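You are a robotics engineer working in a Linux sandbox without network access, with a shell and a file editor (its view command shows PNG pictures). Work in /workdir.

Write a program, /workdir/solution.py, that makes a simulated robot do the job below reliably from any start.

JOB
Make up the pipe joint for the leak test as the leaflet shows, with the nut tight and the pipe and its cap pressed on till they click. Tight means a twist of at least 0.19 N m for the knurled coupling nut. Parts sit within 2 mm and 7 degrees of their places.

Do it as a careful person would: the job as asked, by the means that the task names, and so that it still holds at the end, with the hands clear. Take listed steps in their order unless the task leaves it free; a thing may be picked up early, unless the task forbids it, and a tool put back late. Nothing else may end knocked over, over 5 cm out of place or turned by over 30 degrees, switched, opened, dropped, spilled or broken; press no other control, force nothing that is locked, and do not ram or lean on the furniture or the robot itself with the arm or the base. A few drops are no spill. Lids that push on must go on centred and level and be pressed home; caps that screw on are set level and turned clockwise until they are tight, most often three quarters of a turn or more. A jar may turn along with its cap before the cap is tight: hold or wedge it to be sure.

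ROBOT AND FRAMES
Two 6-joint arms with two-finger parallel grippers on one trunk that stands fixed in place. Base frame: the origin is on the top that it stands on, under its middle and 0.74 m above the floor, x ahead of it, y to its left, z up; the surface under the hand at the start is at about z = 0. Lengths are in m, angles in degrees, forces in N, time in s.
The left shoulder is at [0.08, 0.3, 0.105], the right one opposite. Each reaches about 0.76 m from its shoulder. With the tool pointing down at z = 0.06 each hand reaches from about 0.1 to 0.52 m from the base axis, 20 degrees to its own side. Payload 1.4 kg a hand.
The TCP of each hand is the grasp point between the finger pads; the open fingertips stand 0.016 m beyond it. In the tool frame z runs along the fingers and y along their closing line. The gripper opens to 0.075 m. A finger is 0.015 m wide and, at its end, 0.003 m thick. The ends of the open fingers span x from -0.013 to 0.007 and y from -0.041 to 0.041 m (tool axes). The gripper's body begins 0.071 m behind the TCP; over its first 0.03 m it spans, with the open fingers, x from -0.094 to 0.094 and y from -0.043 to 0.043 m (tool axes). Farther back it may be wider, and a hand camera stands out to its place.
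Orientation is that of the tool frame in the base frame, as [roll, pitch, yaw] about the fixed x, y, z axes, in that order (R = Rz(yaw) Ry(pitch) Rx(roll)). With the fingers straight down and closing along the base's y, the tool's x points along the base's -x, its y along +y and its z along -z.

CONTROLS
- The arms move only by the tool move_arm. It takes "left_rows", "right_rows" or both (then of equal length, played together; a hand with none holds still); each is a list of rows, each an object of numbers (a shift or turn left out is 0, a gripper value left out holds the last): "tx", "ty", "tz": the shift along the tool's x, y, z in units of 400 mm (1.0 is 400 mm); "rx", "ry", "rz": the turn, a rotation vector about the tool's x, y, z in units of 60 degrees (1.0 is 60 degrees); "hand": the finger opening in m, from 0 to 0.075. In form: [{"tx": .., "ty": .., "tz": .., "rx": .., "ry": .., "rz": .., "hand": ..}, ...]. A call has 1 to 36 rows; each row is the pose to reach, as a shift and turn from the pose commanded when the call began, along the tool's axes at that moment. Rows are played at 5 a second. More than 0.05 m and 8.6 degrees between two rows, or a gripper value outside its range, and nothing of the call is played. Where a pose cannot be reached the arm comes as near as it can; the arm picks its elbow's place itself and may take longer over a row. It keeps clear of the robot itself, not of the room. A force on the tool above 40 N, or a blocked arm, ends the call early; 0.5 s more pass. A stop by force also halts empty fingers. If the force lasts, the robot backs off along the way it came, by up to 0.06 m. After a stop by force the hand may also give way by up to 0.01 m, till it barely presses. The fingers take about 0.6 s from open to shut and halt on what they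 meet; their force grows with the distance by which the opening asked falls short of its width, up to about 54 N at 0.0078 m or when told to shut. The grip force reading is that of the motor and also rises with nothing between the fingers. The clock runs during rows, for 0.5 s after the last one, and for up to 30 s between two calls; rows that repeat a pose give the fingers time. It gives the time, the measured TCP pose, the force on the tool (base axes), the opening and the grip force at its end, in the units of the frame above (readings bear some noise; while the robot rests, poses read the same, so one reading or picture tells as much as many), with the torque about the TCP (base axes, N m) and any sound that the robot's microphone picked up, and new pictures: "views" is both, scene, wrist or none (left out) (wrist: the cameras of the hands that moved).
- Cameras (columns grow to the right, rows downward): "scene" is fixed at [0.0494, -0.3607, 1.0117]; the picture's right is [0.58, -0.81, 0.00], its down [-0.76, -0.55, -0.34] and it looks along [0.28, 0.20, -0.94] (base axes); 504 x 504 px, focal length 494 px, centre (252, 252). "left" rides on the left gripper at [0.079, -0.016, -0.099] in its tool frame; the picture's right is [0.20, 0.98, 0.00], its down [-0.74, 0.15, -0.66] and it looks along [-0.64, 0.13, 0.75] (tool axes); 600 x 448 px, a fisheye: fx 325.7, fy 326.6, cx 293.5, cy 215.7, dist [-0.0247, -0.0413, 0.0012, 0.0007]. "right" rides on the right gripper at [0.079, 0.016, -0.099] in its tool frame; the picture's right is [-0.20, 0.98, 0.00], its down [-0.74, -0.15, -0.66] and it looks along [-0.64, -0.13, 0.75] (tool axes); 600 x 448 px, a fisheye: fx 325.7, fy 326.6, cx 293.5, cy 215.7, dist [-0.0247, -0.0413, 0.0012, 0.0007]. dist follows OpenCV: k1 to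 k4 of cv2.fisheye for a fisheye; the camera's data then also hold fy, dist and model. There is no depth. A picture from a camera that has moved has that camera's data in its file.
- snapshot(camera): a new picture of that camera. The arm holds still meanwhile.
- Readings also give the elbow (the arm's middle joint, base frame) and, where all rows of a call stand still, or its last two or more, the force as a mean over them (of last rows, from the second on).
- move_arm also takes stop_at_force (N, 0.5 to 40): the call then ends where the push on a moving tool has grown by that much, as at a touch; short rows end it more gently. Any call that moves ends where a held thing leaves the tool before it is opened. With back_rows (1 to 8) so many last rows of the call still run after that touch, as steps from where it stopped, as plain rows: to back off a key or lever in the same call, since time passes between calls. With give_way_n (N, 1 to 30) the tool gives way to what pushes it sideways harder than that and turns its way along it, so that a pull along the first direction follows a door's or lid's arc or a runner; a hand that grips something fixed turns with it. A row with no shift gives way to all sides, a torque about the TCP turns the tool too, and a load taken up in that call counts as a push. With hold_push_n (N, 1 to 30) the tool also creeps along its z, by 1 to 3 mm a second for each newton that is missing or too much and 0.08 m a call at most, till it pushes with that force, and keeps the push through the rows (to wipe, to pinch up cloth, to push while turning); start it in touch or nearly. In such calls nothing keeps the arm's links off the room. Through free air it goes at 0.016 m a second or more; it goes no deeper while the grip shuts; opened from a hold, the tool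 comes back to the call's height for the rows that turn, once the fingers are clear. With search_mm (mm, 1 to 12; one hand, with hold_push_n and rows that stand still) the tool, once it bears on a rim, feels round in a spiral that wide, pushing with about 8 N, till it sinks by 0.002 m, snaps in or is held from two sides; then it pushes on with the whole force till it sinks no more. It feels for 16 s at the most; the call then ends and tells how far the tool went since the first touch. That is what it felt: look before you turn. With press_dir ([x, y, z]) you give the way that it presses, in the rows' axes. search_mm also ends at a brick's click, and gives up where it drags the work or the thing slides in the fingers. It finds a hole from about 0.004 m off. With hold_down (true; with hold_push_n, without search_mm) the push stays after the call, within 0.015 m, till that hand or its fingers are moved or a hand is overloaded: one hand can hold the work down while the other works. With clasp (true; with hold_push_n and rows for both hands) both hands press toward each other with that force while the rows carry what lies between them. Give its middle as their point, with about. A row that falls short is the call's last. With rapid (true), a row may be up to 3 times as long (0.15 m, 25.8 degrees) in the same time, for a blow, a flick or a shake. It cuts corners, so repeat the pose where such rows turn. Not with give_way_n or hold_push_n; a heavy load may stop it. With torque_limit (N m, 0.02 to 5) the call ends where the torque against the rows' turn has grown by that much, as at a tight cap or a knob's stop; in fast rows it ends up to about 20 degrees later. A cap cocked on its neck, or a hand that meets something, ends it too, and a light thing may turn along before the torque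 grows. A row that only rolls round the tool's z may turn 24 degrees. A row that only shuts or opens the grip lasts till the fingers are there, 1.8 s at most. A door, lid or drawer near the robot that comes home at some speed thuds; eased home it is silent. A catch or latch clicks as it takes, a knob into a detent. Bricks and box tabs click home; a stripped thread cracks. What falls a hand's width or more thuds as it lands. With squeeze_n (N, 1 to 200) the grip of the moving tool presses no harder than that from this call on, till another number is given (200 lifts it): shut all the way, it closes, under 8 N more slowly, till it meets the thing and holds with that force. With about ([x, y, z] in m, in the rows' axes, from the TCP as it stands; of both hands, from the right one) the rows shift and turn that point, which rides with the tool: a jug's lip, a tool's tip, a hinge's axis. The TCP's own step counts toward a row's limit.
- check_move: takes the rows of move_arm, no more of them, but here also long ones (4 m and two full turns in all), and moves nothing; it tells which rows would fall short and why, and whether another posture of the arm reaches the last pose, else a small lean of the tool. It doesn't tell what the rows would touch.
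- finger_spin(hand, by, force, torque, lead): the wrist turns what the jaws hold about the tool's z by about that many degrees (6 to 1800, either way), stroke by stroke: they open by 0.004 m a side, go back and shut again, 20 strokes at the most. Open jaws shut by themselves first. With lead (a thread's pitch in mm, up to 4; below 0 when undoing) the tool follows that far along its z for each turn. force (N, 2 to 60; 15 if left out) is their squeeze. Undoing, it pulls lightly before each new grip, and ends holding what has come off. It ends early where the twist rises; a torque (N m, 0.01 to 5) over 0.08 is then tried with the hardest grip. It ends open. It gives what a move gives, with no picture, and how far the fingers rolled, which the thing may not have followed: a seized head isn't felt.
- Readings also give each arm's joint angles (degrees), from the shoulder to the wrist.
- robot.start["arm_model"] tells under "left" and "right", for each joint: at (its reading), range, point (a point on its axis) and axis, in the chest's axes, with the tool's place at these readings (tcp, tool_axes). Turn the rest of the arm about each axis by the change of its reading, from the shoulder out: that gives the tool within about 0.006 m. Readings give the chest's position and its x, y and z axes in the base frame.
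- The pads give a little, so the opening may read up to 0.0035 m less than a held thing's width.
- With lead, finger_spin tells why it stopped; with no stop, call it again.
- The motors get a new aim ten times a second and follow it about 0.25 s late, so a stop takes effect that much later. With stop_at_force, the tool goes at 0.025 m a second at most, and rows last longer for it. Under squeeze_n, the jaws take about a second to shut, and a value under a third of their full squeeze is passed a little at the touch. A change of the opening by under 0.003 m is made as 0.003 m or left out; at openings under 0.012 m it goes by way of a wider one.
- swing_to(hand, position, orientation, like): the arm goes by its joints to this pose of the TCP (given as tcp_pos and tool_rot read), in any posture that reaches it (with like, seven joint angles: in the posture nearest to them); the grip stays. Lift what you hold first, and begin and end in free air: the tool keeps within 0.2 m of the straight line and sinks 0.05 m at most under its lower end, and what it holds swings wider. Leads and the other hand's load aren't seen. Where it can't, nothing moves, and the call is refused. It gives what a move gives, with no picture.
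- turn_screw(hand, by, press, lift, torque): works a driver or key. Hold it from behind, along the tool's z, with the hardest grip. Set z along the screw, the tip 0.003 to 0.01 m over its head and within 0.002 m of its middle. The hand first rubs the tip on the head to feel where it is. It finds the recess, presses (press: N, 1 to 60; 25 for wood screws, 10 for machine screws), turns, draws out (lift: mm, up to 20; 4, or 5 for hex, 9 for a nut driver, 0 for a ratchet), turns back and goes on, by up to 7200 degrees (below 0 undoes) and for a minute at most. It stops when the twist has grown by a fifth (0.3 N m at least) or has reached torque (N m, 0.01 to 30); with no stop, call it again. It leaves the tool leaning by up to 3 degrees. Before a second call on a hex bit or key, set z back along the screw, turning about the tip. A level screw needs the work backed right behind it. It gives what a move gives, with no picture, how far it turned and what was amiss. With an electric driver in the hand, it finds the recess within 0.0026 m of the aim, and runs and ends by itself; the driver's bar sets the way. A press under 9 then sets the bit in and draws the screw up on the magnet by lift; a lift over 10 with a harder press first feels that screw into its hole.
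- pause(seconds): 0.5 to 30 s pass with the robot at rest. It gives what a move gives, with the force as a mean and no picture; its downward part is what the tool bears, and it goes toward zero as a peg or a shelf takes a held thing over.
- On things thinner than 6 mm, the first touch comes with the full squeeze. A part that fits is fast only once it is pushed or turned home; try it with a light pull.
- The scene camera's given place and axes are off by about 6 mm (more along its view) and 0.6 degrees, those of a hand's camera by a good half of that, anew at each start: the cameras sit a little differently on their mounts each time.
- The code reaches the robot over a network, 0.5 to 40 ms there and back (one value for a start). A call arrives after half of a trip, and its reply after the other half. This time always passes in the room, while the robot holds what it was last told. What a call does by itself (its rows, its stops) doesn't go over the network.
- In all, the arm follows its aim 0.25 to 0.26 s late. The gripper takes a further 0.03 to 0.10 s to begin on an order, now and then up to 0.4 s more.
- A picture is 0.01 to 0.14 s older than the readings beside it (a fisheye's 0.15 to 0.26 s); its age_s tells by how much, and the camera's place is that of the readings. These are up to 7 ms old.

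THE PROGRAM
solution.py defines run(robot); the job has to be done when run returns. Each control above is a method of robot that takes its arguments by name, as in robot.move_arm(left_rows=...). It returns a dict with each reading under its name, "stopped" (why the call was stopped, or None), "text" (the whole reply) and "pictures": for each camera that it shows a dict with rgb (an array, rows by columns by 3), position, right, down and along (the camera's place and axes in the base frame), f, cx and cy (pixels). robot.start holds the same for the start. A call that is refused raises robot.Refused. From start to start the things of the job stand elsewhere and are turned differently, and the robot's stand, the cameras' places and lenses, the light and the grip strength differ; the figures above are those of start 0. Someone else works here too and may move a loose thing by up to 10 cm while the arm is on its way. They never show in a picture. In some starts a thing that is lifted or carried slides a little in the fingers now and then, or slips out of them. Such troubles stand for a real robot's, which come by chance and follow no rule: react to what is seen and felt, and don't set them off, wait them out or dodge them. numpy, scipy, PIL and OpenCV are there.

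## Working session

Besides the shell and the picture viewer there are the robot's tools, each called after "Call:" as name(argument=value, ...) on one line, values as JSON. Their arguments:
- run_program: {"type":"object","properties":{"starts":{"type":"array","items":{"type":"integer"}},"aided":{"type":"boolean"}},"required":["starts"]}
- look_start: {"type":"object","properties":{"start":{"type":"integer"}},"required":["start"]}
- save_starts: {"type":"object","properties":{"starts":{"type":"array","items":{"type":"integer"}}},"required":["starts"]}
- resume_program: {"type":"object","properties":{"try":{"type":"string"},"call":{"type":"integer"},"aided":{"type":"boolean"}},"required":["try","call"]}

Start 0 reads:
t: 0.0
left_tcp_pos: [0.3978, 0.2962, 0.1165]
left_tool_rot: [-179.7, -0.6, 180.0]
left_ft_force: [0.1, -0.1, -0.3]
left_ft_torque: [-0.02, -0.02, -0.01]
left_opening: 0.0749
left_gripper_force: 0.1
left_joint angles: [0.4, 25.2, 0.0, 75.7, 79.7, 89.7, 0.4]
left_elbow: [0.192, 0.299, 0.344]
right_tcp_pos: [0.3968, -0.2965, 0.1219]
right_tool_rot: [179.7, -1.4, 180.0]
right_ft_force: [0.4, 0.4, 0.1]
right_ft_torque: [0.03, -0.03, -0.03]
right_opening: 0.0749
right_gripper_force: 0.1
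right_joint angles: [0.4, 25.9, 0.0, 73.7, 81.8, 89.7, 0.4]
right_elbow: [0.1949, -0.299, 0.343]
chest position: [0.0, -0.0001, 0.1051]
chest axes: [[1.0, 0.0, 0.0], [0.0, 1.0, 0.0], [0.0, 0.0, 1.0]]
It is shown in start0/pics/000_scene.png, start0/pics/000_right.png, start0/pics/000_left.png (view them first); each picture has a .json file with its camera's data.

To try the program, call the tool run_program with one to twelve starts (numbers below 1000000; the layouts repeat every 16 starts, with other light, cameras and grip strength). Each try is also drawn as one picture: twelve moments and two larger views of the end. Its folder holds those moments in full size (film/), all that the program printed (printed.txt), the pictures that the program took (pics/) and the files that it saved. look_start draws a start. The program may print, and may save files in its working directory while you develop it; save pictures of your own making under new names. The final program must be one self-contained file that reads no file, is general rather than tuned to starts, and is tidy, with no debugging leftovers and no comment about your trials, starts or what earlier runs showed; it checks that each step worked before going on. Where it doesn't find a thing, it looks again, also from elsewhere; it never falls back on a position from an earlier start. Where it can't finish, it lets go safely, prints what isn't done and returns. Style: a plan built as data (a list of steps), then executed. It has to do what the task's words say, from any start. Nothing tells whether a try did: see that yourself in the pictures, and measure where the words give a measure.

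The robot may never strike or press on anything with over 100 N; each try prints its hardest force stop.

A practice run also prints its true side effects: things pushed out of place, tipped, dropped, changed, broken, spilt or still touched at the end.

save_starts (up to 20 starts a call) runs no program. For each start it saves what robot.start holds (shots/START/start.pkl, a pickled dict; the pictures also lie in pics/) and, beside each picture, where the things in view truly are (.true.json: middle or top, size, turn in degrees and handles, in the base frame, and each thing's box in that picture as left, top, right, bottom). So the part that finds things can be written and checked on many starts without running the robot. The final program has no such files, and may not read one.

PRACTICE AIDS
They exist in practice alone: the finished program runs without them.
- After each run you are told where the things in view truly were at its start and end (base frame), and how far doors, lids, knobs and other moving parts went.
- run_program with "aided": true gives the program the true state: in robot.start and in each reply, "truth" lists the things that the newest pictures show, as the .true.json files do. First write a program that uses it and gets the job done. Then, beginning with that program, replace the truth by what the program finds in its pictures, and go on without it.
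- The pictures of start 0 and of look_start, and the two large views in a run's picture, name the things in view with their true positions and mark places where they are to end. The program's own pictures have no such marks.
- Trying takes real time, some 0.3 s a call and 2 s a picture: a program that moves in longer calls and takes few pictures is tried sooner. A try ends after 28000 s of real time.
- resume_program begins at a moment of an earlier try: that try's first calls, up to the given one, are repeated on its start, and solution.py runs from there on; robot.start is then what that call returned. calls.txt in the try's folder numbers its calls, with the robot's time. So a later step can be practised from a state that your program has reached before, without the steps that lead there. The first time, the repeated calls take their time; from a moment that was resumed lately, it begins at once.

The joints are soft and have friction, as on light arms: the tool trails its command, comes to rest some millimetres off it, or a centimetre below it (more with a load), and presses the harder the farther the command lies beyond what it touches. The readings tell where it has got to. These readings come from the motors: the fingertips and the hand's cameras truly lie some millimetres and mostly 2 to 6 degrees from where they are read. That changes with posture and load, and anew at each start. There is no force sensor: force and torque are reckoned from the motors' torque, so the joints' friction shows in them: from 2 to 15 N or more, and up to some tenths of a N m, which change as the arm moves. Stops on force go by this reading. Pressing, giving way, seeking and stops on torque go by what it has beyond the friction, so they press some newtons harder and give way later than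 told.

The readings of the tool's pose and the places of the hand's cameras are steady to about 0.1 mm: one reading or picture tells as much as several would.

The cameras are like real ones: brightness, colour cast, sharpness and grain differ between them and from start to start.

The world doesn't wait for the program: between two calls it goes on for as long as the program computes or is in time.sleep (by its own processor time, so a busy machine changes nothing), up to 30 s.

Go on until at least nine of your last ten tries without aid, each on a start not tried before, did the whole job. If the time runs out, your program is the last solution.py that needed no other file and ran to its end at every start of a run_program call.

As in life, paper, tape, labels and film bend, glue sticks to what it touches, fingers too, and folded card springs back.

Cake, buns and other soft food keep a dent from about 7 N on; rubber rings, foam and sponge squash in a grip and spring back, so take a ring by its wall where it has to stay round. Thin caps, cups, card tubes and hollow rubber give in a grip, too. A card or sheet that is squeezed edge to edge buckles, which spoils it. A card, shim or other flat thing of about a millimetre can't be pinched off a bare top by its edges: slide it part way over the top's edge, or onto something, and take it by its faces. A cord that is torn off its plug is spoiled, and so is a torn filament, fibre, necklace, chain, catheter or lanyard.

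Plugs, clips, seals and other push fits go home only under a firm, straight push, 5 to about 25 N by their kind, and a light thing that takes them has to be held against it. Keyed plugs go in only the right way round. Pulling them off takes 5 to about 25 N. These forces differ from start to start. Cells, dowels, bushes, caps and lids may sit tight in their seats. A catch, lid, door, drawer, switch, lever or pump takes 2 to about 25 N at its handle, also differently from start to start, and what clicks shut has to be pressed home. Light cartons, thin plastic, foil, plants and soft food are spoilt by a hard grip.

```bash
cd /workdir; ls -laR . | head -50; cat start0/pics/*.json
```

```text
.:
total 16
drwxr-xr-x  4 agent agent 4096 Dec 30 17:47 .
drwxr-xr-x 22 root  root  4096 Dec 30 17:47 ..
drwxr-xr-x  2 agent agent 4096 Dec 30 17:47 pics
drwxr-xr-x  3 agent agent 4096 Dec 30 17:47 start0

./pics:
total 8
drwxr-xr-x 2 agent agent 4096 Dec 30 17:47 .
drwxr-xr-x 4 agent agent 4096 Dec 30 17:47 ..

./start0:
total 12
drwxr-xr-x 3 agent agent 4096 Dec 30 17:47 .
drwxr-xr-x 4 agent agent 4096 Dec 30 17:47 ..
drwxr-xr-x 2 agent agent 4096 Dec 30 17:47 pics

./start0/pics:
total 1056
drwxr-xr-x 2 agent agent   4096 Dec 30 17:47 .
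drwxr-xr-x 3 agent agent   4096 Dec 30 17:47 ..
-rw-r--r-- 1 agent agent    275 Jan  1  1970 000_left.json
-rw-r--r-- 1 agent agent 287914 Jan  1  1970 000_left.png
-rw-r--r-- 1 agent agent    275 Jan  1  1970 000_right.json
-rw-r--r-- 1 agent agent 323844 Jan  1  1970 000_right.png
-rw-r--r-- 1 agent agent    197 Jan  1  1970 000_scene.json
-rw-r--r-- 1 agent agent 439384 Jan  1  1970 000_scene.png
{"position": [0.3187, 0.2801, 0.2175], "right": [-0.2027, 0.9792, -0.0032], "down": [0.7458, 0.1565, 0.6475], "along": [0.6346, 0.1289, -0.762], "f": 325.7, "cx": 293.5, "cy": 215.7, "fy": 326.6, "dist": [-0.0247, -0.0413, 0.0012, 0.0007], "model": "fisheye", "age_s": 0.213}{"position": [0.3209, -0.2807, 0.2218], "right": [0.2021, 0.9793, -0.0004], "down": [0.7543, -0.1554, 0.638], "along": [0.6248, -0.1292, -0.77], "f": 325.7, "cx": 293.5, "cy": 215.7, "fy": 326.6, "dist": [-0.0247, -0.0413, 0.0012, 0.0007], "model": "fisheye", "age_s": 0.213}{"position": [0.0494, -0.3607, 1.0117], "right": [0.5818, -0.8133, 0.0], "down": [-0.7646, -0.5469, -0.341], "along": [0.2773, 0.1984, -0.9401], "f": 494.3, "cx": 252.0, "cy": 252.0, "age_s": 0.05}
```

View /workdir/start0/pics/000_scene.png

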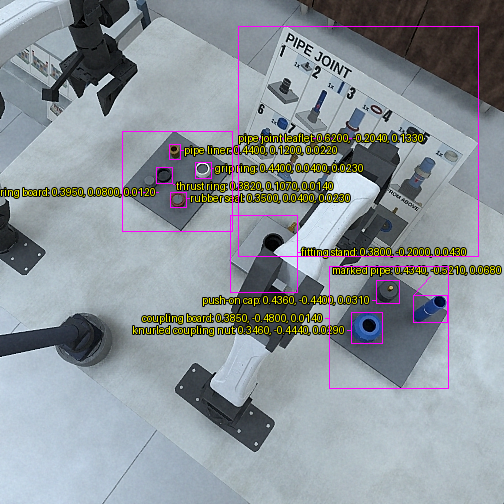

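View /workdir/start0/pics/000_right.png

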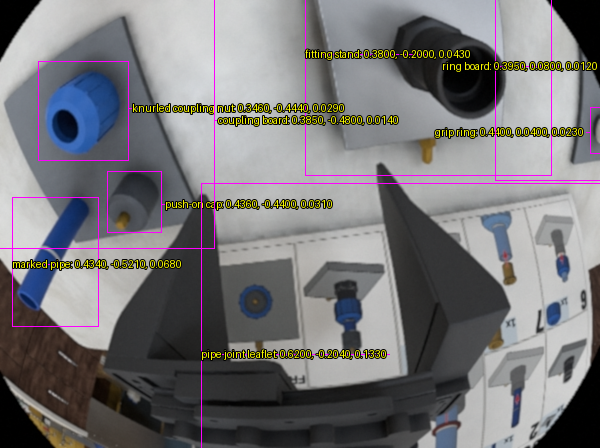

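View /workdir/start0/pics/000_left.png

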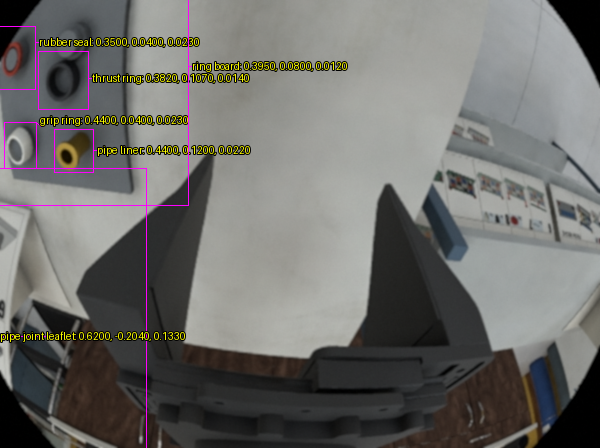

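Call:
save_starts(starts=[0,1,2,3,4,5,6,7,8,9,10,11,12,13,14,15])

```text
shots/0: start.pkl, pics/000_scene.true.json, pics/000_right.true.json, pics/000_left.true.json
shots/1: start.pkl, pics/000_scene.true.json, pics/000_right.true.json, pics/000_left.true.json
shots/2: start.pkl, pics/000_scene.true.json, pics/000_right.true.json, pics/000_left.true.json
shots/3: start.pkl, pics/000_scene.true.json, pics/000_right.true.json, pics/000_left.true.json
shots/4: start.pkl, pics/000_scene.true.json, pics/000_right.true.json, pics/000_left.true.json
shots/5: start.pkl, pics/000_scene.true.json, pics/000_right.true.json, pics/000_left.true.json
shots/6: start.pkl, pics/000_scene.true.json, pics/000_right.true.json, pics/000_left.true.json
shots/7: start.pkl, pics/000_scene.true.json, pics/000_right.true.json, pics/000_left.true.json
shots/8: start.pkl, pics/000_scene.true.json, pics/000_right.true.json, pics/000_left.true.json
shots/9: start.pkl, pics/000_scene.true.json, pics/000_right.true.json, pics/000_left.true.json
shots/10: start.pkl, pics/000_scene.true.json, pics/000_right.true.json, pics/000_left.true.json
shots/11: start.pkl, pics/000_scene.true.json, pics/000_right.true.json, pics/000_left.true.json
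shots/12: start.pkl, pics/000_scene.true.json, pics/000_right.true.json, pics/000_left.true.json
shots/13: start.pkl, pics/000_scene.true.json, pics/000_right.true.json, pics/000_left.true.json
shots/14: start.pkl, pics/000_scene.true.json, pics/000_right.true.json, pics/000_left.true.json
shots/15: start.pkl, pics/000_scene.true.json, pics/000_right.true.json, pics/000_left.true.json
```

```bash
cd /workdir; nproc; free -g; python3 -c "import cv2,scipy,numpy,PIL;print(cv2.__version__,scipy.__version__,numpy.__version__,PIL.__version__)"; pip list 2>/dev/null | head -50
```

```text
2
               total        used        free      shared  buff/cache   available
Mem:               3           0           3           0           0           3
Swap:              0           0           0
4.12.0 1.16.1 2.3.5 12.3.0
```

```bash
cd /workdir; ls -R shots/0; cat shots/0/pics/000_scene.true.json; python3 -c "
import pickle
s=pickle.load(open('shots/0/start.pkl','rb'))
for k,v in s.items():
    if k=='pictures':
        for c,p in v.items(): print(c,{a:(b if a!='rgb' else b.shape) for a,b in p.items()})
    else: print(k,v)
"
python3 -c "
from PIL import Image
import pickle
for g in range(4):
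    W=Image.new('RGB',(1512,1512))
    for i in range(4):
        s=pickle.load(open(f'shots/{g*4+i}/start.pkl','rb'))
        W.paste(Image.fromarray(s['pictures']['scene']['rgb']).resize((756,756),Image.LANCZOS),((i%2)*756,(i//2)*756))
    W.save(f'/tmp/sc{g}.png')
"
```

```text
shots/0:
pics
start.pkl

shots/0/pics:
000_left.json
000_left.png
000_left.true.json
000_right.json
000_right.png
000_right.true.json
000_scene.json
000_scene.png
000_scene.true.json
{"time_s": 0.0, "things": [{"name": "fitting stand", "centre": [0.38, -0.2, 0.043], "size": [0.13, 0.156, 0.085], "yaw": -90.0, "tilt": 0, "foot_top_z": [0.0, 0.085], "box": [230, 215, 297, 292]}, {"name": "rubber seal", "centre": [0.35, 0.04, 0.023], "size": [0.034, 0.034, 0.005], "yaw": -90.0, "tilt": 0, "foot_top_z": [0.02, 0.025], "box": [170, 192, 186, 207]}, {"name": "thrust ring", "centre": [0.382, 0.107, 0.014], "size": [0.034, 0.034, 0.012], "yaw": 161.0, "tilt": 0, "foot_top_z": [0.008, 0.02], "box": [156, 167, 172, 183]}, {"name": "grip ring", "centre": [0.44, 0.04, 0.023], "size": [0.035, 0.035, 0.013], "yaw": -90.0, "tilt": 0, "foot_top_z": [0.016, 0.029], "box": [195, 162, 211, 178]}, {"name": "pipe liner", "centre": [0.44, 0.12, 0.022], "size": [0.025, 0.025, 0.027], "yaw": -90.0, "tilt": 0, "foot_top_z": [0.008, 0.035], "box": [169, 144, 180, 159]}, {"name": "marked pipe", "centre": [0.434, -0.521, 0.068], "size": [0.025, 0.025, 0.12], "yaw": -91.0, "tilt": 0, "foot_top_z": [0.008, 0.128], "box": [413, 295, 447, 322]}, {"name": "knurled coupling nut", "centre": [0.346, -0.444, 0.029], "size": [0.054, 0.054, 0.042], "yaw": -91.0, "tilt": 0, "foot_top_z": [0.008, 0.05], "box": [351, 312, 382, 343]}, {"name": "push-on cap", "centre": [0.436, -0.44, 0.031], "size": [0.039, 0.039, 0.046], "yaw": -91.0,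 "tilt": 0, "foot_top_z": [0.008, 0.054], "box": [376, 280, 399, 303]}, {"name": "coupling board", "centre": [0.385, -0.48, 0.014], "size": [0.17, 0.19, 0.028], "yaw": -91.0, "tilt": 0, "foot_top_z": [0.0, 0.028], "box": [329, 266, 448, 388]}, {"name": "pipe joint leaflet", "centre": [0.62, -0.204, 0.133], "size": [0.42, 0.193, 0.265], "yaw": -92.0, "tilt": 0, "foot_top_z": [0.0, 0.265], "box": [238, 26, 478, 256]}, {"name": "ring board", "centre": [0.395, 0.08, 0.012], "size": [0.17, 0.19, 0.024], "yaw": -90.0, "tilt": 0, "foot_top_z": [0.0, 0.024], "box": [122, 131, 232, 231]}]}stopped None
text t: 0.0
left_tcp_pos: [0.3978, 0.2962, 0.1165]
left_tool_rot: [-179.7, -0.6, 180.0]
left_ft_force: [0.1, -0.1, -0.3]
left_ft_torque: [-0.02, -0.02, -0.01]
left_opening: 0.0749
left_gripper_force: 0.1
left_joint angles: [0.4, 25.2, 0.0, 75.7, 79.7, 89.7, 0.4]
left_elbow: [0.192, 0.299, 0.344]
right_tcp_pos: [0.3968, -0.2965, 0.1219]
right_tool_rot: [179.7, -1.4, 180.0]
right_ft_force: [0.4, 0.4, 0.1]
right_ft_torque: [0.03, -0.03, -0.03]
right_opening: 0.0749
right_gripper_force: 0.1
right_joint angles: [0.4, 25.9, 0.0, 73.7, 81.8, 89.7, 0.4]
right_elbow: [0.1949, -0.299, 0.343]
chest position: [0.0, -0.0001, 0.1051]
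chest axes: [[1.0, 0.0, 0.0], [0.0, 1.0, 0.0], [0.0, 0.0, 1.0]]
t 0.0
left_tcp_pos [0.3978, 0.2962, 0.1165]
left_tool_rot [-179.7, -0.6, 180.0]
left_ft_force [0.1, -0.1, -0.3]
left_ft_torque [-0.02, -0.02, -0.01]
left_opening 0.0749
left_gripper_force 0.1
left_joint angles [0.4, 25.2, 0.0, 75.7, 79.7, 89.7, 0.4]
left_elbow [0.192, 0.299, 0.344]
right_tcp_pos [0.3968, -0.2965, 0.1219]
right_tool_rot [179.7, -1.4, 180.0]
right_ft_force [0.4, 0.4, 0.1]
right_ft_torque [0.03, -0.03, -0.03]
right_opening 0.0749
right_gripper_force 0.1
right_joint angles [0.4, 25.9, 0.0, 73.7, 81.8, 89.7, 0.4]
right_elbow [0.1949, -0.299, 0.343]
chest position [0.0, -0.0001, 0.1051]
chest axes [[1.0, 0.0, 0.0], [0.0, 1.0, 0.0], [0.0, 0.0, 1.0]]
scene {'position': array([ 0.0494, -0.3607,  1.0117]), 'right': array([ 0.5818, -0.8133,  0.    ]), 'down': array([-0.7646, -0.5469, -0.341 ]), 'along': array([ 0.2773,  0.1984, -0.9401]), 'f': 494.3, 'cx': 252.0, 'cy': 252.0, 'age_s': 0.05, 'rgb': (504, 504, 3)}
right {'position': array([ 0.3209, -0.2807,  0.2218]), 'right': array([ 2.021e-01,  9.793e-01, -4.000e-04]), 'down': array([ 0.7543, -0.1554,  0.638 ]), 'along': array([ 0.6248, -0.1292, -0.77  ]), 'f': 325.7, 'cx': 293.5, 'cy': 215.7, 'fy': 326.6, 'dist': array([-0.0247, -0.0413,  0.0012,  0.0007]), 'model': 'fisheye', 'age_s': 0.213, 'rgb': (448, 600, 3)}
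left {'position': array([0.3187, 0.2801, 0.2175]), 'right': array([-0.2027,  0.9792, -0.0032]), 'down': array([0.7458, 0.1565, 0.6475]), 'along': array([ 0.6346,  0.1289, -0.762 ]), 'f': 325.7, 'cx': 293.5, 'cy': 215.7, 'fy': 326.6, 'dist': array([-0.0247, -0.0413,  0.0012,  0.0007]), 'model': 'fisheye', 'age_s': 0.213, 'rgb': (448, 600, 3)}
arm_model {'left': {'at': [0.43, 25.2, 0.0, 75.73, 79.67, 89.7, 0.42], 'range': [[-148.0, 173.0], [-88.0, 118.0], [0.0, 0.0], [2.0, 175.0], [-88.0, 88.0], [2.0, 178.0], [-118.0, 118.0]], 'point': [[0.06, 0.3, -0.0409], [0.08, 0.2998, 0.0], [0.08, 0.2998, 0.0], [0.1924, 0.299, 0.2389], [0.4443, 0.2971, 0.2513], [0.4831, 0.2968, 0.1769], [0.4432, 0.2969, 0.142]], 'axis': [[0.0, 0.0, -1.0], [0.0076, 1.0, 0.0], [0.0, 0.0, 0.0], [0.0076, 1.0, 0.0], [0.0076, 1.0, 0.0], [0.9999, -0.0076, -0.0105], [0.0105, 0.0052, 0.9999]], 'slides': [False, False, False, False, False, False, False], 'tcp': [0.3978, 0.2962, 0.0115], 'tool_axes': [[-0.9999, 0.0002, 0.0105], [0.0002, 1.0, -0.0052], [-0.0105, -0.0052, -0.9999]]}, 'right': {'at': [0.42, 25.86, 0.0, 73.68, 81.83, 89.72, 0.38], 'range': [[-148.0, 173.0], [-88.0, 118.0], [0.0, 0.0], [2.0, 175.0], [-88.0, 88.0], [2.0, 178.0], [-118.0, 118.0]], 'point': [[0.06, -0.3, -0.0409], [0.08, -0.2998, 0.0], [0.08, -0.2998, 0.0], [0.1952, -0.299, 0.2376], [0.4467, -0.2972, 0.2562], [0.4844, -0.2969, 0.1812], [0.4441, -0.297, 0.1469]], 'axis': [[0.0, 0.0, 1.0], [-0.0073, 1.0, 0.0], [0.0, 0.0, 0.0], [-0.0073, 1.0, 0.0], [-0.0073, 1.0, 0.0], [-0.9997, -0.0072, 0.0239], [-0.024, 0.0047, -0.9997]], 'slides': [False, False, False, False, False, False, False], 'tcp': [0.397, -0.2965, 0.017], 'tool_axes': [[-0.9997, -0.0007, 0.024], [-0.0006, 1.0, 0.0047], [-0.024, 0.0047, -0.9997]]}}
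```

View /tmp/sc0.png

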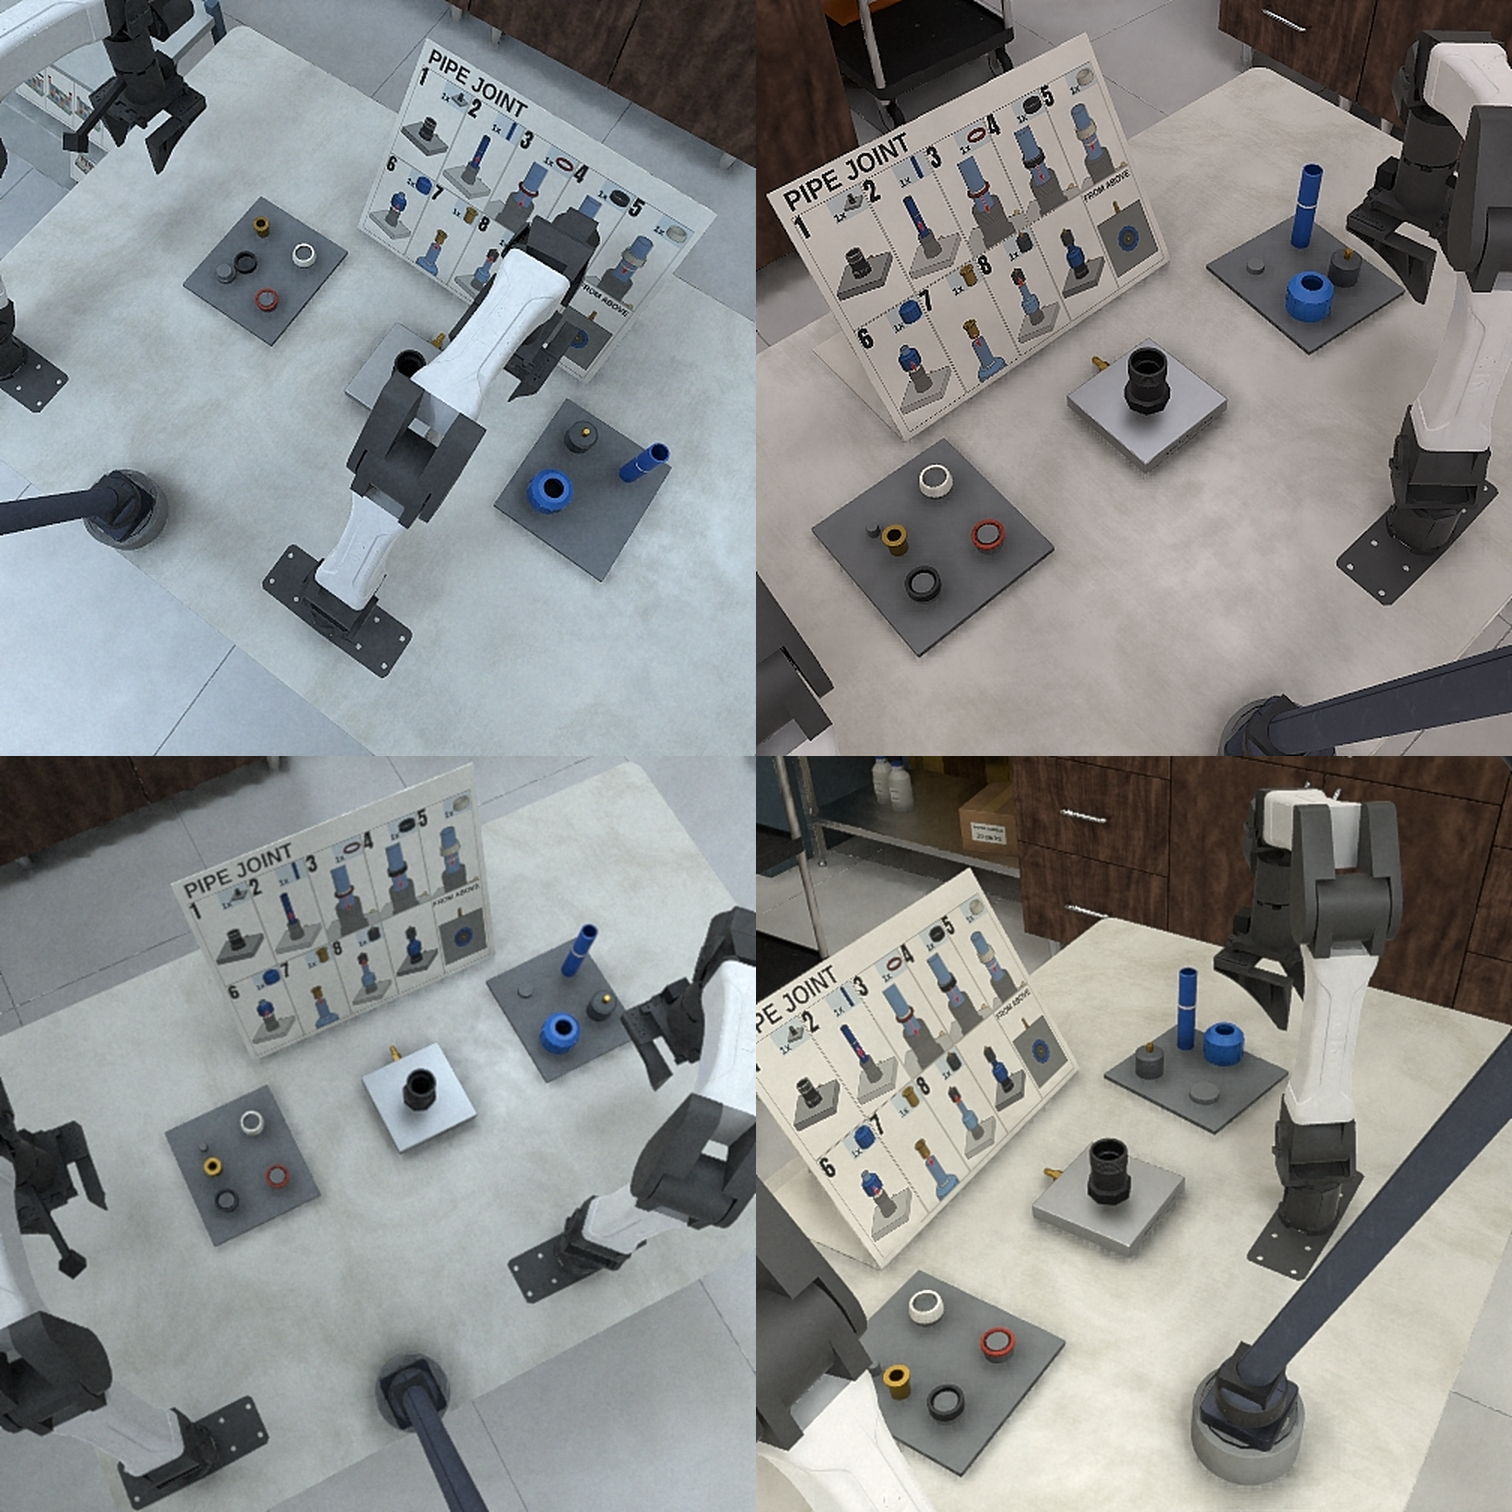

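View /tmp/sc1.png

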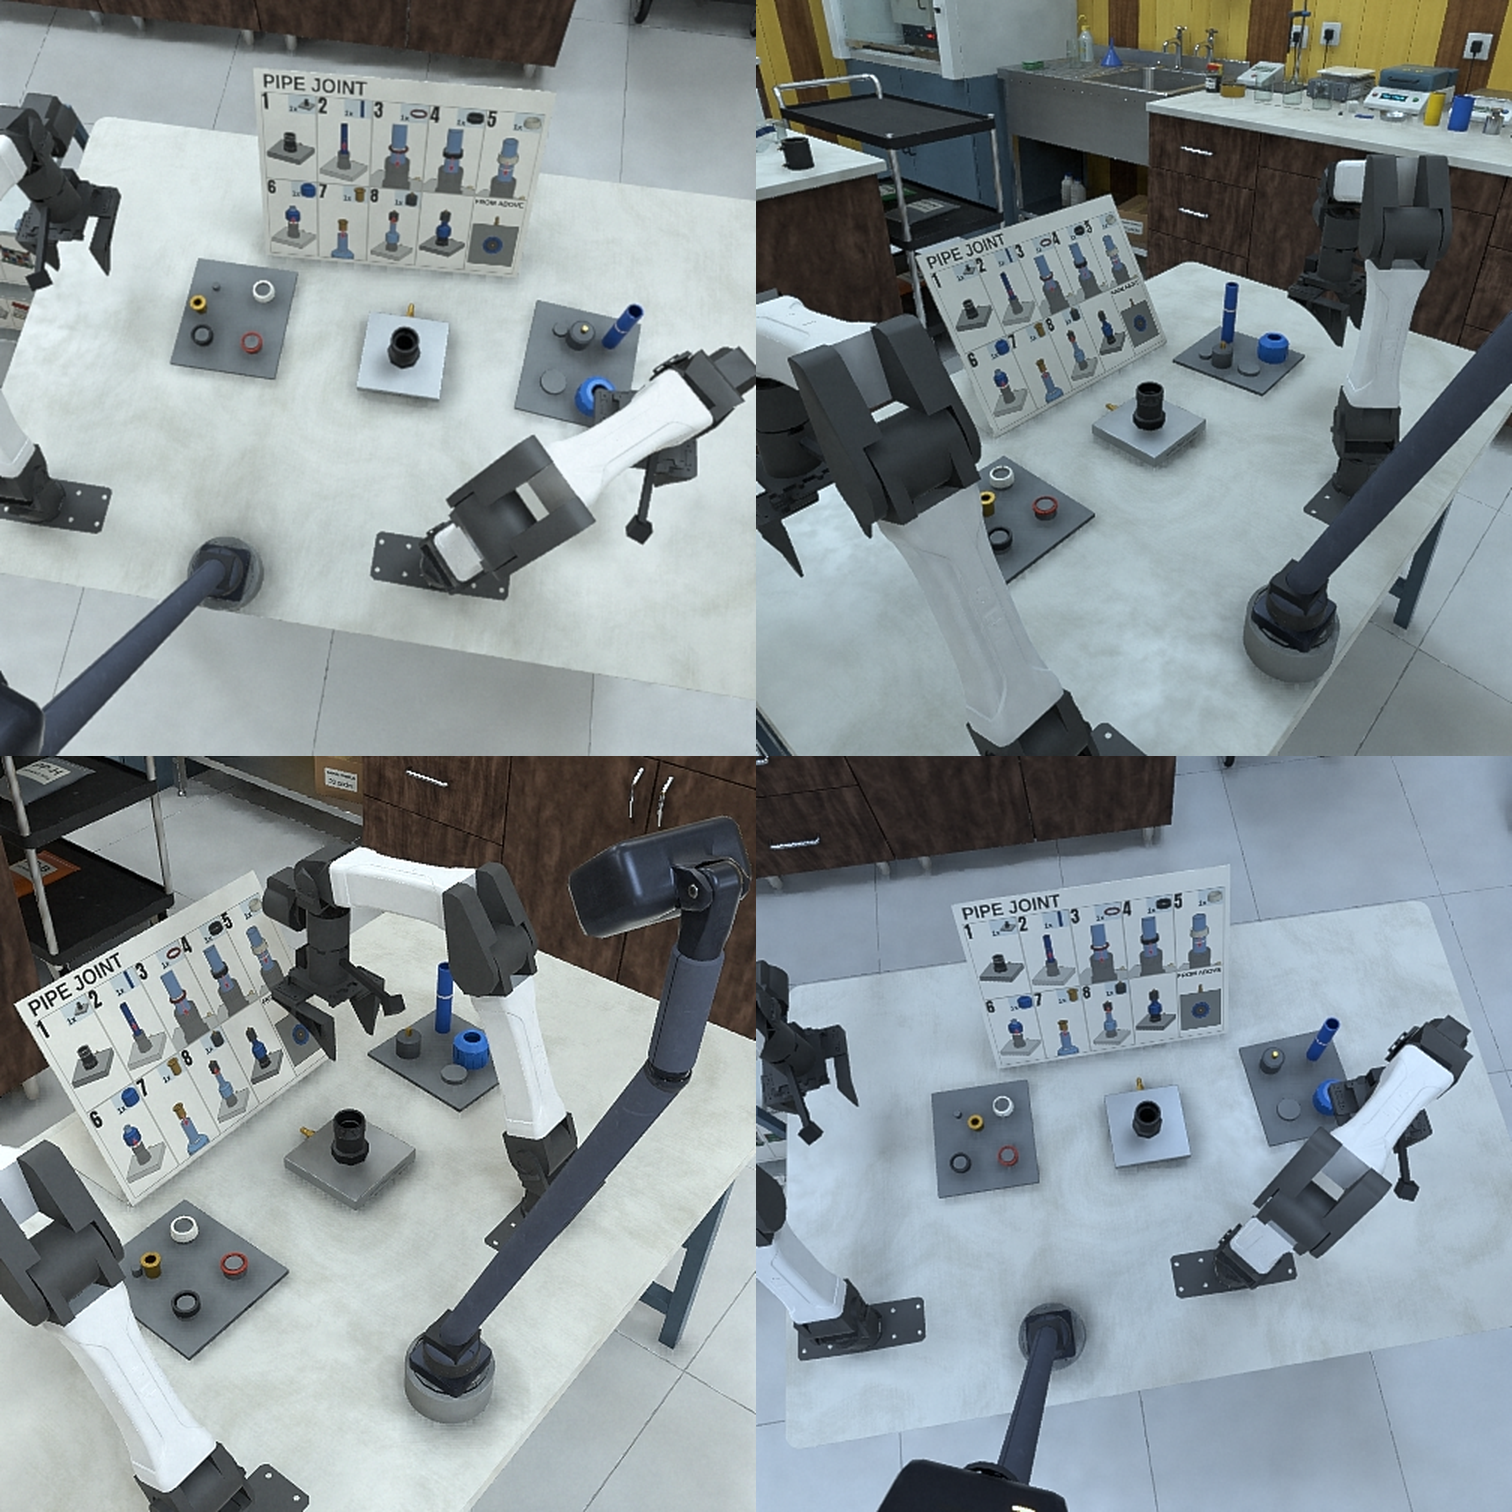

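```bash
cd /workdir; python3 -c "
import json,pickle,glob
for i in range(16):
    T={}
    for f in glob.glob(f'shots/{i}/pics/*.true.json'):
        for t in json.load(open(f))['things']: T[t['name']]=t
    s=pickle.load(open(f'shots/{i}/start.pkl','rb'))
    p=s['pictures']['scene']
    print(i,'cam',p['position'],p['f'],p['rgb'].shape,'sh',s['arm_model']['left']['point'][0],s['arm_model']['right']['point'][0], s['chest position'],s['left_tcp_pos'],s['right_tcp_pos'])
    print('   ',' | '.join(f\"{n.split()[0][:4]}{n.split()[-1][:4]} {t['centre'][0]:.3f},{t['centre'][1]:.3f},{t['foot_top_z'][0]:.3f},{t['yaw']:.0f}\"+(f\" T{t['tilt']}\" if t['tilt'] else '') for n,t in sorted(T.items())))
"
```

```text
0 cam [ 0.0494 -0.3607  1.0117] 494.3 (504, 504, 3) sh [0.06, 0.3, -0.0409] [0.06, -0.3, -0.0409] [0.0, -0.0001, 0.1051] [0.3978, 0.2962, 0.1165] [0.3968, -0.2965, 0.1219]
    coupboar 0.385,-0.480,0.000,-91 | fittstan 0.380,-0.200,0.000,-90 | gripring 0.440,0.040,0.016,-90 | knurnut 0.346,-0.444,0.008,-91 | markpipe 0.434,-0.521,0.008,-91 | pipeleaf 0.620,-0.204,0.000,-92 | pipeline 0.440,0.120,0.008,-90 | pushcap 0.436,-0.440,0.008,-91 | ringboar 0.395,0.080,0.000,-90 | rubbseal 0.350,0.040,0.020,-90 | thruring 0.382,0.107,0.008,161
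1 cam [-0.1172  0.2825  0.8825] 646.9 (504, 504, 3) sh [0.06, 0.3, -0.0409] [0.06, -0.3, -0.0409] [-0.0001, -0.0001, 0.105] [0.3964, 0.2965, 0.1116] [0.2098, -0.5169, 0.1227]
    coupboar 0.378,-0.491,0.000,-95 | fittstan 0.380,-0.200,0.000,-90 | gripring 0.440,0.040,0.016,-90 | knurnut 0.342,-0.452,0.008,-95 | markpipe 0.424,-0.535,0.008,-95 | pipeline 0.407,0.112,0.008,-146 | pushcap 0.345,-0.526,0.008,75 | ringboar 0.395,0.080,0.000,-90 | rubbseal 0.350,0.040,0.020,-90 | thruring 0.350,0.120,0.016,-90
2 cam [1.0200e-01 2.0000e-04 1.0668e+00] 487.7 (504, 504, 3) sh [0.06, 0.3, -0.0409] [0.06, -0.3, -0.0409] [0.0001, 0.0002, 0.1053] [0.3964, 0.2967, 0.1167] [0.2142, -0.5152, 0.1217]
    coupboar 0.399,-0.470,0.000,-89 | fittstan 0.380,-0.200,0.000,-90 | gripring 0.440,0.040,0.016,-90 | knurnut 0.358,-0.436,0.008,-89 | markpipe 0.449,-0.509,0.008,-89 | pipeline 0.402,0.117,0.008,-114 | pushcap 0.370,-0.517,0.008,31 | ringboar 0.395,0.080,0.000,-90 | rubbseal 0.350,0.040,0.020,-90 | thruring 0.350,0.120,0.016,-90
3 cam [-0.1608  0.4758  0.7728] 639.3 (504, 504, 3) sh [0.06, 0.3, -0.0409] [0.06, -0.3, -0.0409] [0.0001, 0.0, 0.1051] [0.3929, 0.2966, 0.1178] [0.1808, -0.5322, 0.1219]
    coupboar 0.295,-0.474,0.000,-100 | fittstan 0.280,-0.200,0.000,-90 | gripring 0.340,0.040,0.016,-90 | knurnut 0.281,-0.529,0.008,-103 | markpipe 0.337,-0.523,0.008,-100 | pipeline 0.302,0.126,0.008,-116 | pushcap 0.352,-0.444,0.008,-100 | ringboar 0.295,0.080,0.000,-90 | rubbseal 0.250,0.040,0.020,-90 | thruring 0.250,0.120,0.016,-90
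4 cam [-0.0186 -0.2203  1.0317] 465.0 (504, 504, 3) sh [0.06, 0.3, -0.0409] [0.06, -0.3, -0.0409] [0.0003, -0.0, 0.1049] [0.3967, 0.2966, 0.1164] [0.2075, -0.5193, 0.1215]
    coupboar 0.397,-0.475,0.000,-96 | fittstan 0.380,-0.200,0.000,-90 | gripring 0.440,0.040,0.016,-90 | knurnut 0.342,-0.499,0.008,-146 | markpipe 0.443,-0.520,0.008,-96 | pipeline 0.399,0.136,0.008,95 | pushcap 0.440,-0.470,0.008,-95 | ringboar 0.395,0.080,0.000,-90 | rubbseal 0.350,0.040,0.020,-90 | thruring 0.350,0.120,0.016,-90
5 cam [-0.1775  0.4799  0.6594] 457.4 (504, 504, 3) sh [0.06, 0.3, -0.0409] [0.06, -0.3, -0.0409] [0.0, 0.0001, 0.1051] [0.397, 0.2968, 0.1171] [0.1972, -0.5245, 0.1217]
    coupboar 0.385,-0.489,0.000,-87 | fittstan 0.380,-0.200,0.000,-90 | gripring 0.440,0.040,0.016,-90 | knurnut 0.339,-0.529,0.008,148 | markpipe 0.438,-0.526,0.008,-87 | pipeline 0.410,0.091,0.008,-107 | pushcap 0.396,-0.445,0.008,-157 | ringboar 0.395,0.080,0.000,-90 | rubbseal 0.350,0.040,0.020,-90 | thruring 0.350,0.120,0.016,-90
6 cam [-0.3609  0.5694  1.0191] 692.4 (504, 504, 3) sh [0.06, 0.3, -0.0409] [0.06, -0.3, -0.0409] [0.0, -0.0, 0.1052] [0.3987, 0.2967, 0.1151] [0.3947, -0.2963, 0.1267]
    coupboar 0.350,-0.475,0.000,-95 | fittstan 0.330,-0.200,0.000,-90 | gripring 0.390,0.040,0.016,-90 | knurnut 0.319,-0.487,0.008,-45 | markpipe 0.397,-0.519,0.008,-95 | pipeleaf 0.584,-0.161,0.000,-89 | pipeline 0.375,0.107,0.008,-166 | pushcap 0.404,-0.439,0.008,-95 | ringboar 0.345,0.080,0.000,-90 | rubbseal 0.300,0.040,0.020,-90 | thruring 0.300,0.120,0.016,-90
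7 cam [-0.0289 -0.1228  1.0575] 427.3 (504, 504, 3) sh [0.06, 0.3, -0.0409] [0.06, -0.3, -0.0409] [0.0001, 0.0, 0.1051] [0.3957, 0.2967, 0.117] [0.1889, -0.5286, 0.122]
    coupboar 0.352,-0.480,0.000,-86 | fittstan 0.330,-0.200,0.000,-90 | gripring 0.390,0.040,0.016,-90 | knurnut 0.315,-0.521,0.008,-86 | markpipe 0.405,-0.516,0.008,-86 | pipeline 0.364,0.087,0.008,-6 | pushcap 0.399,-0.436,0.008,-86 | ringboar 0.345,0.080,0.000,-90 | rubbseal 0.300,0.040,0.020,-90 | thruring 0.300,0.120,0.016,-90
8 cam [-0.2773  0.4318  0.6679] 531.5 (504, 504, 3) sh [0.06, 0.3, -0.0409] [0.06, -0.3, -0.0409] [0.0001, -0.0, 0.105] [0.3967, 0.297, 0.117] [0.2057, -0.5198, 0.1219]
    coupboar 0.319,-0.485,0.000,-101 | fittstan 0.330,-0.200,0.000,-90 | gripring 0.390,0.040,0.016,-90 | knurnut 0.286,-0.444,0.008,-100 | markpipe 0.361,-0.534,0.008,-101 | pipeline 0.390,0.120,0.008,-90 | pushcap 0.289,-0.514,0.008,-42 | ringboar 0.345,0.080,0.000,-90 | rubbseal 0.300,0.040,0.020,-90 | thruring 0.300,0.120,0.016,-90
9 cam [ 0.0445 -0.0696  1.0646] 500.0 (504, 504, 3) sh [0.06, 0.3, -0.0409] [0.06, -0.3, -0.0409] [-0.0, -0.0002, 0.1051] [0.3963, 0.2965, 0.1114] [0.2167, -0.5112, 0.1208]
    coupboar 0.393,-0.476,0.000,-88 | fittstan 0.380,-0.200,0.000,-90 | gripring 0.440,0.040,0.016,-90 | knurnut 0.433,-0.436,0.008,16 | markpipe 0.444,-0.514,0.008,-88 | pipeline 0.440,0.120,0.008,-90 | pushcap 0.388,-0.532,0.008,94 | ringboar 0.395,0.080,0.000,-90 | rubbseal 0.350,0.040,0.020,-90 | thruring 0.350,0.120,0.016,-90
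10 cam [0.0516 0.0231 1.0409] 483.7 (504, 504, 3) sh [0.06, 0.3, -0.0409] [0.06, -0.3, -0.0409] [0.0002, 0.0001, 0.1049] [0.3976, 0.2962, 0.1091] [0.2091, -0.5171, 0.1273]
    coupboar 0.395,-0.480,0.000,-90 | fittstan 0.380,-0.200,0.000,-90 | gripring 0.440,0.040,0.016,-90 | knurnut 0.338,-0.498,0.008,-12 | markpipe 0.445,-0.520,0.008,-90 | pipeline 0.440,0.120,0.008,-90 | pushcap 0.445,-0.440,0.008,-90 | ringboar 0.395,0.080,0.000,-90 | rubbseal 0.350,0.040,0.020,-90 | thruring 0.387,0.127,0.008,-35
11 cam [-0.0559 -0.0944  1.406 ] 590.0 (504, 504, 3) sh [0.06, 0.3, -0.0409] [0.06, -0.3, -0.0409] [-0.0, -0.0001, 0.105] [0.3968, 0.2966, 0.1176] [0.2068, -0.5204, 0.1224]
    coupboar 0.364,-0.491,0.000,-69 | fittstan 0.380,-0.200,0.000,-90 | gripring 0.440,0.040,0.016,-90 | knurnut 0.359,-0.529,0.008,3 | markpipe 0.425,-0.511,0.008,-69 | pipeline 0.453,0.136,0.008,-65 | pushcap 0.339,-0.440,0.008,56 | ringboar 0.395,0.080,0.000,-90 | rubbseal 0.350,0.040,0.020,-90 | thruring 0.350,0.120,0.016,-90
12 cam [-0.0117  0.0344  1.05  ] 421.5 (504, 504, 3) sh [0.06, 0.3, -0.0409] [0.06, -0.3, -0.0409] [0.0001, 0.0001, 0.105] [0.3983, 0.2966, 0.1107] [0.1947, -0.5251, 0.1218]
    coupboar 0.334,-0.468,0.000,-92 | fittstan 0.330,-0.200,0.000,-90 | gripring 0.390,0.040,0.016,-90 | knurnut 0.308,-0.523,0.008,-128 | markpipe 0.382,-0.510,0.008,-92 | pipeline 0.390,0.120,0.008,-90 | pushcap 0.385,-0.430,0.008,-92 | ringboar 0.345,0.080,0.000,-90 | rubbseal 0.300,0.040,0.020,-90 | thruring 0.300,0.120,0.016,-90
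13 cam [0.1022 0.0625 1.0629] 518.0 (504, 504, 3) sh [0.06, 0.3, -0.0409] [0.06, -0.3, -0.0409] [0.0, -0.0, 0.1051] [0.3969, 0.2964, 0.1171] [0.2047, -0.52, 0.1221]
    coupboar 0.389,-0.479,0.000,-98 | fittstan 0.380,-0.200,0.000,-90 | gripring 0.439,0.054,0.016,-89 | knurnut 0.337,-0.531,0.008,-157 | markpipe 0.433,-0.526,0.008,-98 | pipeline 0.437,0.134,0.008,-89 | pushcap 0.444,-0.446,0.008,-98 | ringboar 0.393,0.093,0.000,-89 | rubbseal 0.349,0.051,0.020,-89 | thruring 0.347,0.131,0.016,-89
14 cam [ 0.0827 -0.0819  1.0819] 414.0 (504, 504, 3) sh [0.06, 0.3, -0.0409] [0.06, -0.3, -0.0409] [0.0001, -0.0001, 0.105] [0.3972, 0.2968, 0.117] [0.199, -0.5224, 0.1216]
    coupboar 0.390,-0.485,0.000,-100 | fittstan 0.380,-0.200,0.000,-90 | gripring 0.440,0.040,0.016,-90 | knurnut 0.353,-0.535,0.008,63 | markpipe 0.433,-0.533,0.008,-100 | pipeline 0.426,0.103,0.008,140 | pushcap 0.446,-0.454,0.008,-100 | ringboar 0.395,0.080,0.000,-90 | rubbseal 0.350,0.040,0.020,-90 | thruring 0.350,0.120,0.016,-90
15 cam [-0.2939 -0.8197  1.0151] 691.2 (504, 504, 3) sh [0.06, 0.3, -0.0409] [0.06, -0.3, -0.0409] [-0.0001, -0.0002, 0.105] [0.3966, 0.2965, 0.1161] [0.3965, -0.2965, 0.1216]
    coupboar 0.395,-0.455,0.000,-99 | fittstan 0.380,-0.200,0.000,-90 | gripring 0.440,0.040,0.016,-90 | knurnut 0.339,-0.470,0.008,84 | markpipe 0.438,-0.502,0.008,-99 | pipeleaf 0.619,-0.184,0.000,-89 | pipeline 0.441,0.096,0.008,-143 | pushcap 0.451,-0.423,0.008,-99 | ringboar 0.395,0.080,0.000,-90 | rubbseal 0.350,0.040,0.020,-90 | thruring 0.350,0.120,0.016,-90
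```

```bash
cd /workdir; cat > /tmp/leaf.py <<'E'
import pickle,cv2,numpy as np
s=pickle.load(open('shots/1/start.pkl','rb'))
im=s['pictures']['scene']['rgb']
src=np.float32([[7,125],[220,22],[274,174],[100,293]])
dst=np.float32([[0,0],[1500,0],[1500,1050],[0,1050]])
H=cv2.getPerspectiveTransform(src,dst)
cv2.imwrite('/tmp/leaf.png',cv2.warpPerspective(im,H,(1500,1050),flags=cv2.INTER_CUBIC)[...,::-1])
E
python3 /tmp/leaf.py
```

```text
(no output)
```

View /tmp/leaf.png

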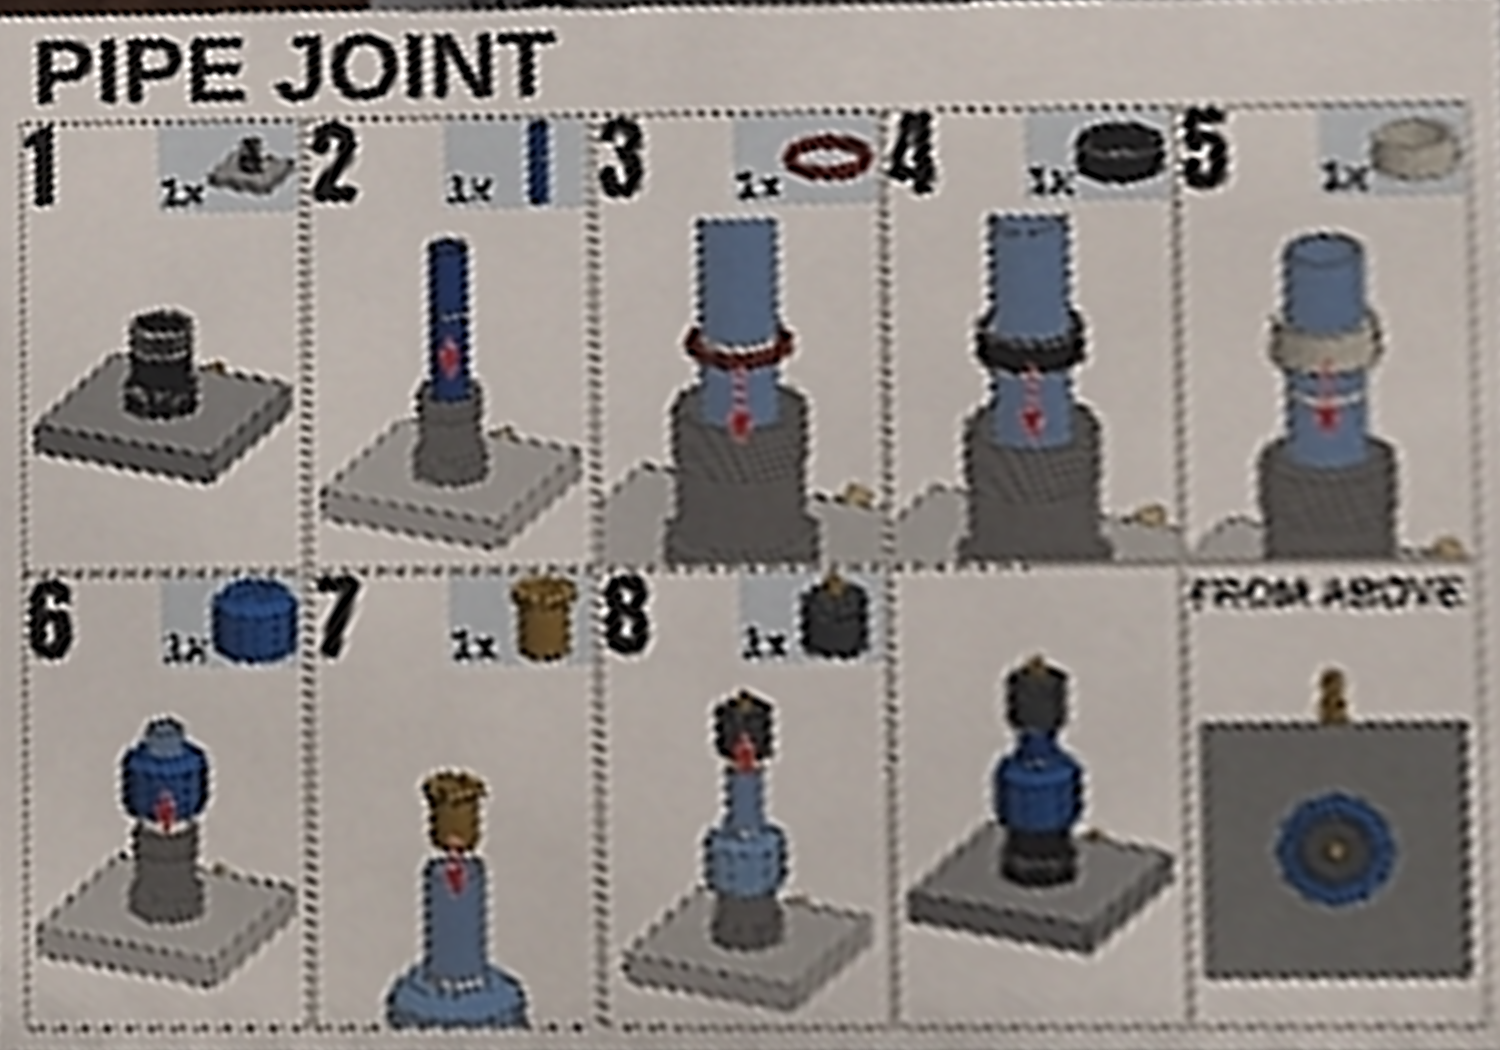

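Call:
look_start(start=1)

```text
t: 0.0
left_tcp_pos: [0.3964, 0.2965, 0.1116]
left_tool_rot: [-179.8, -0.8, -180.0]
left_ft_force: [-0.1, 0.3, 0.4]
left_ft_torque: [0.01, -0.03, -0.03]
left_opening: 0.075
left_gripper_force: 0.0
left_joint angles: [0.4, 25.1, 0.0, 77.1, 78.7, 89.8, 0.4]
left_elbow: [0.1919, 0.299, 0.3441]
right_tcp_pos: [0.2098, -0.5169, 0.1227]
right_tool_rot: [-179.4, -0.4, -179.9]
right_ft_force: [0.0, -0.6, -0.3]
right_ft_torque: [-0.02, -0.02, -0.02]
right_opening: 0.075
right_gripper_force: 0.0
right_joint angles: [-47.8, 3.9, 0.0, 101.2, 74.7, 90.7, -47.9]
right_elbow: [0.0849, -0.3282, 0.3679]
chest position: [-0.0001, -0.0001, 0.105]
chest axes: [[1.0, 0.0, 0.0], [0.0, 1.0, 0.0], [0.0, 0.0, 1.0]]
pictures: runs/002_start1/pics/000_scene.png, runs/002_start1/pics/000_right.png, runs/002_start1/pics/000_left.png
```

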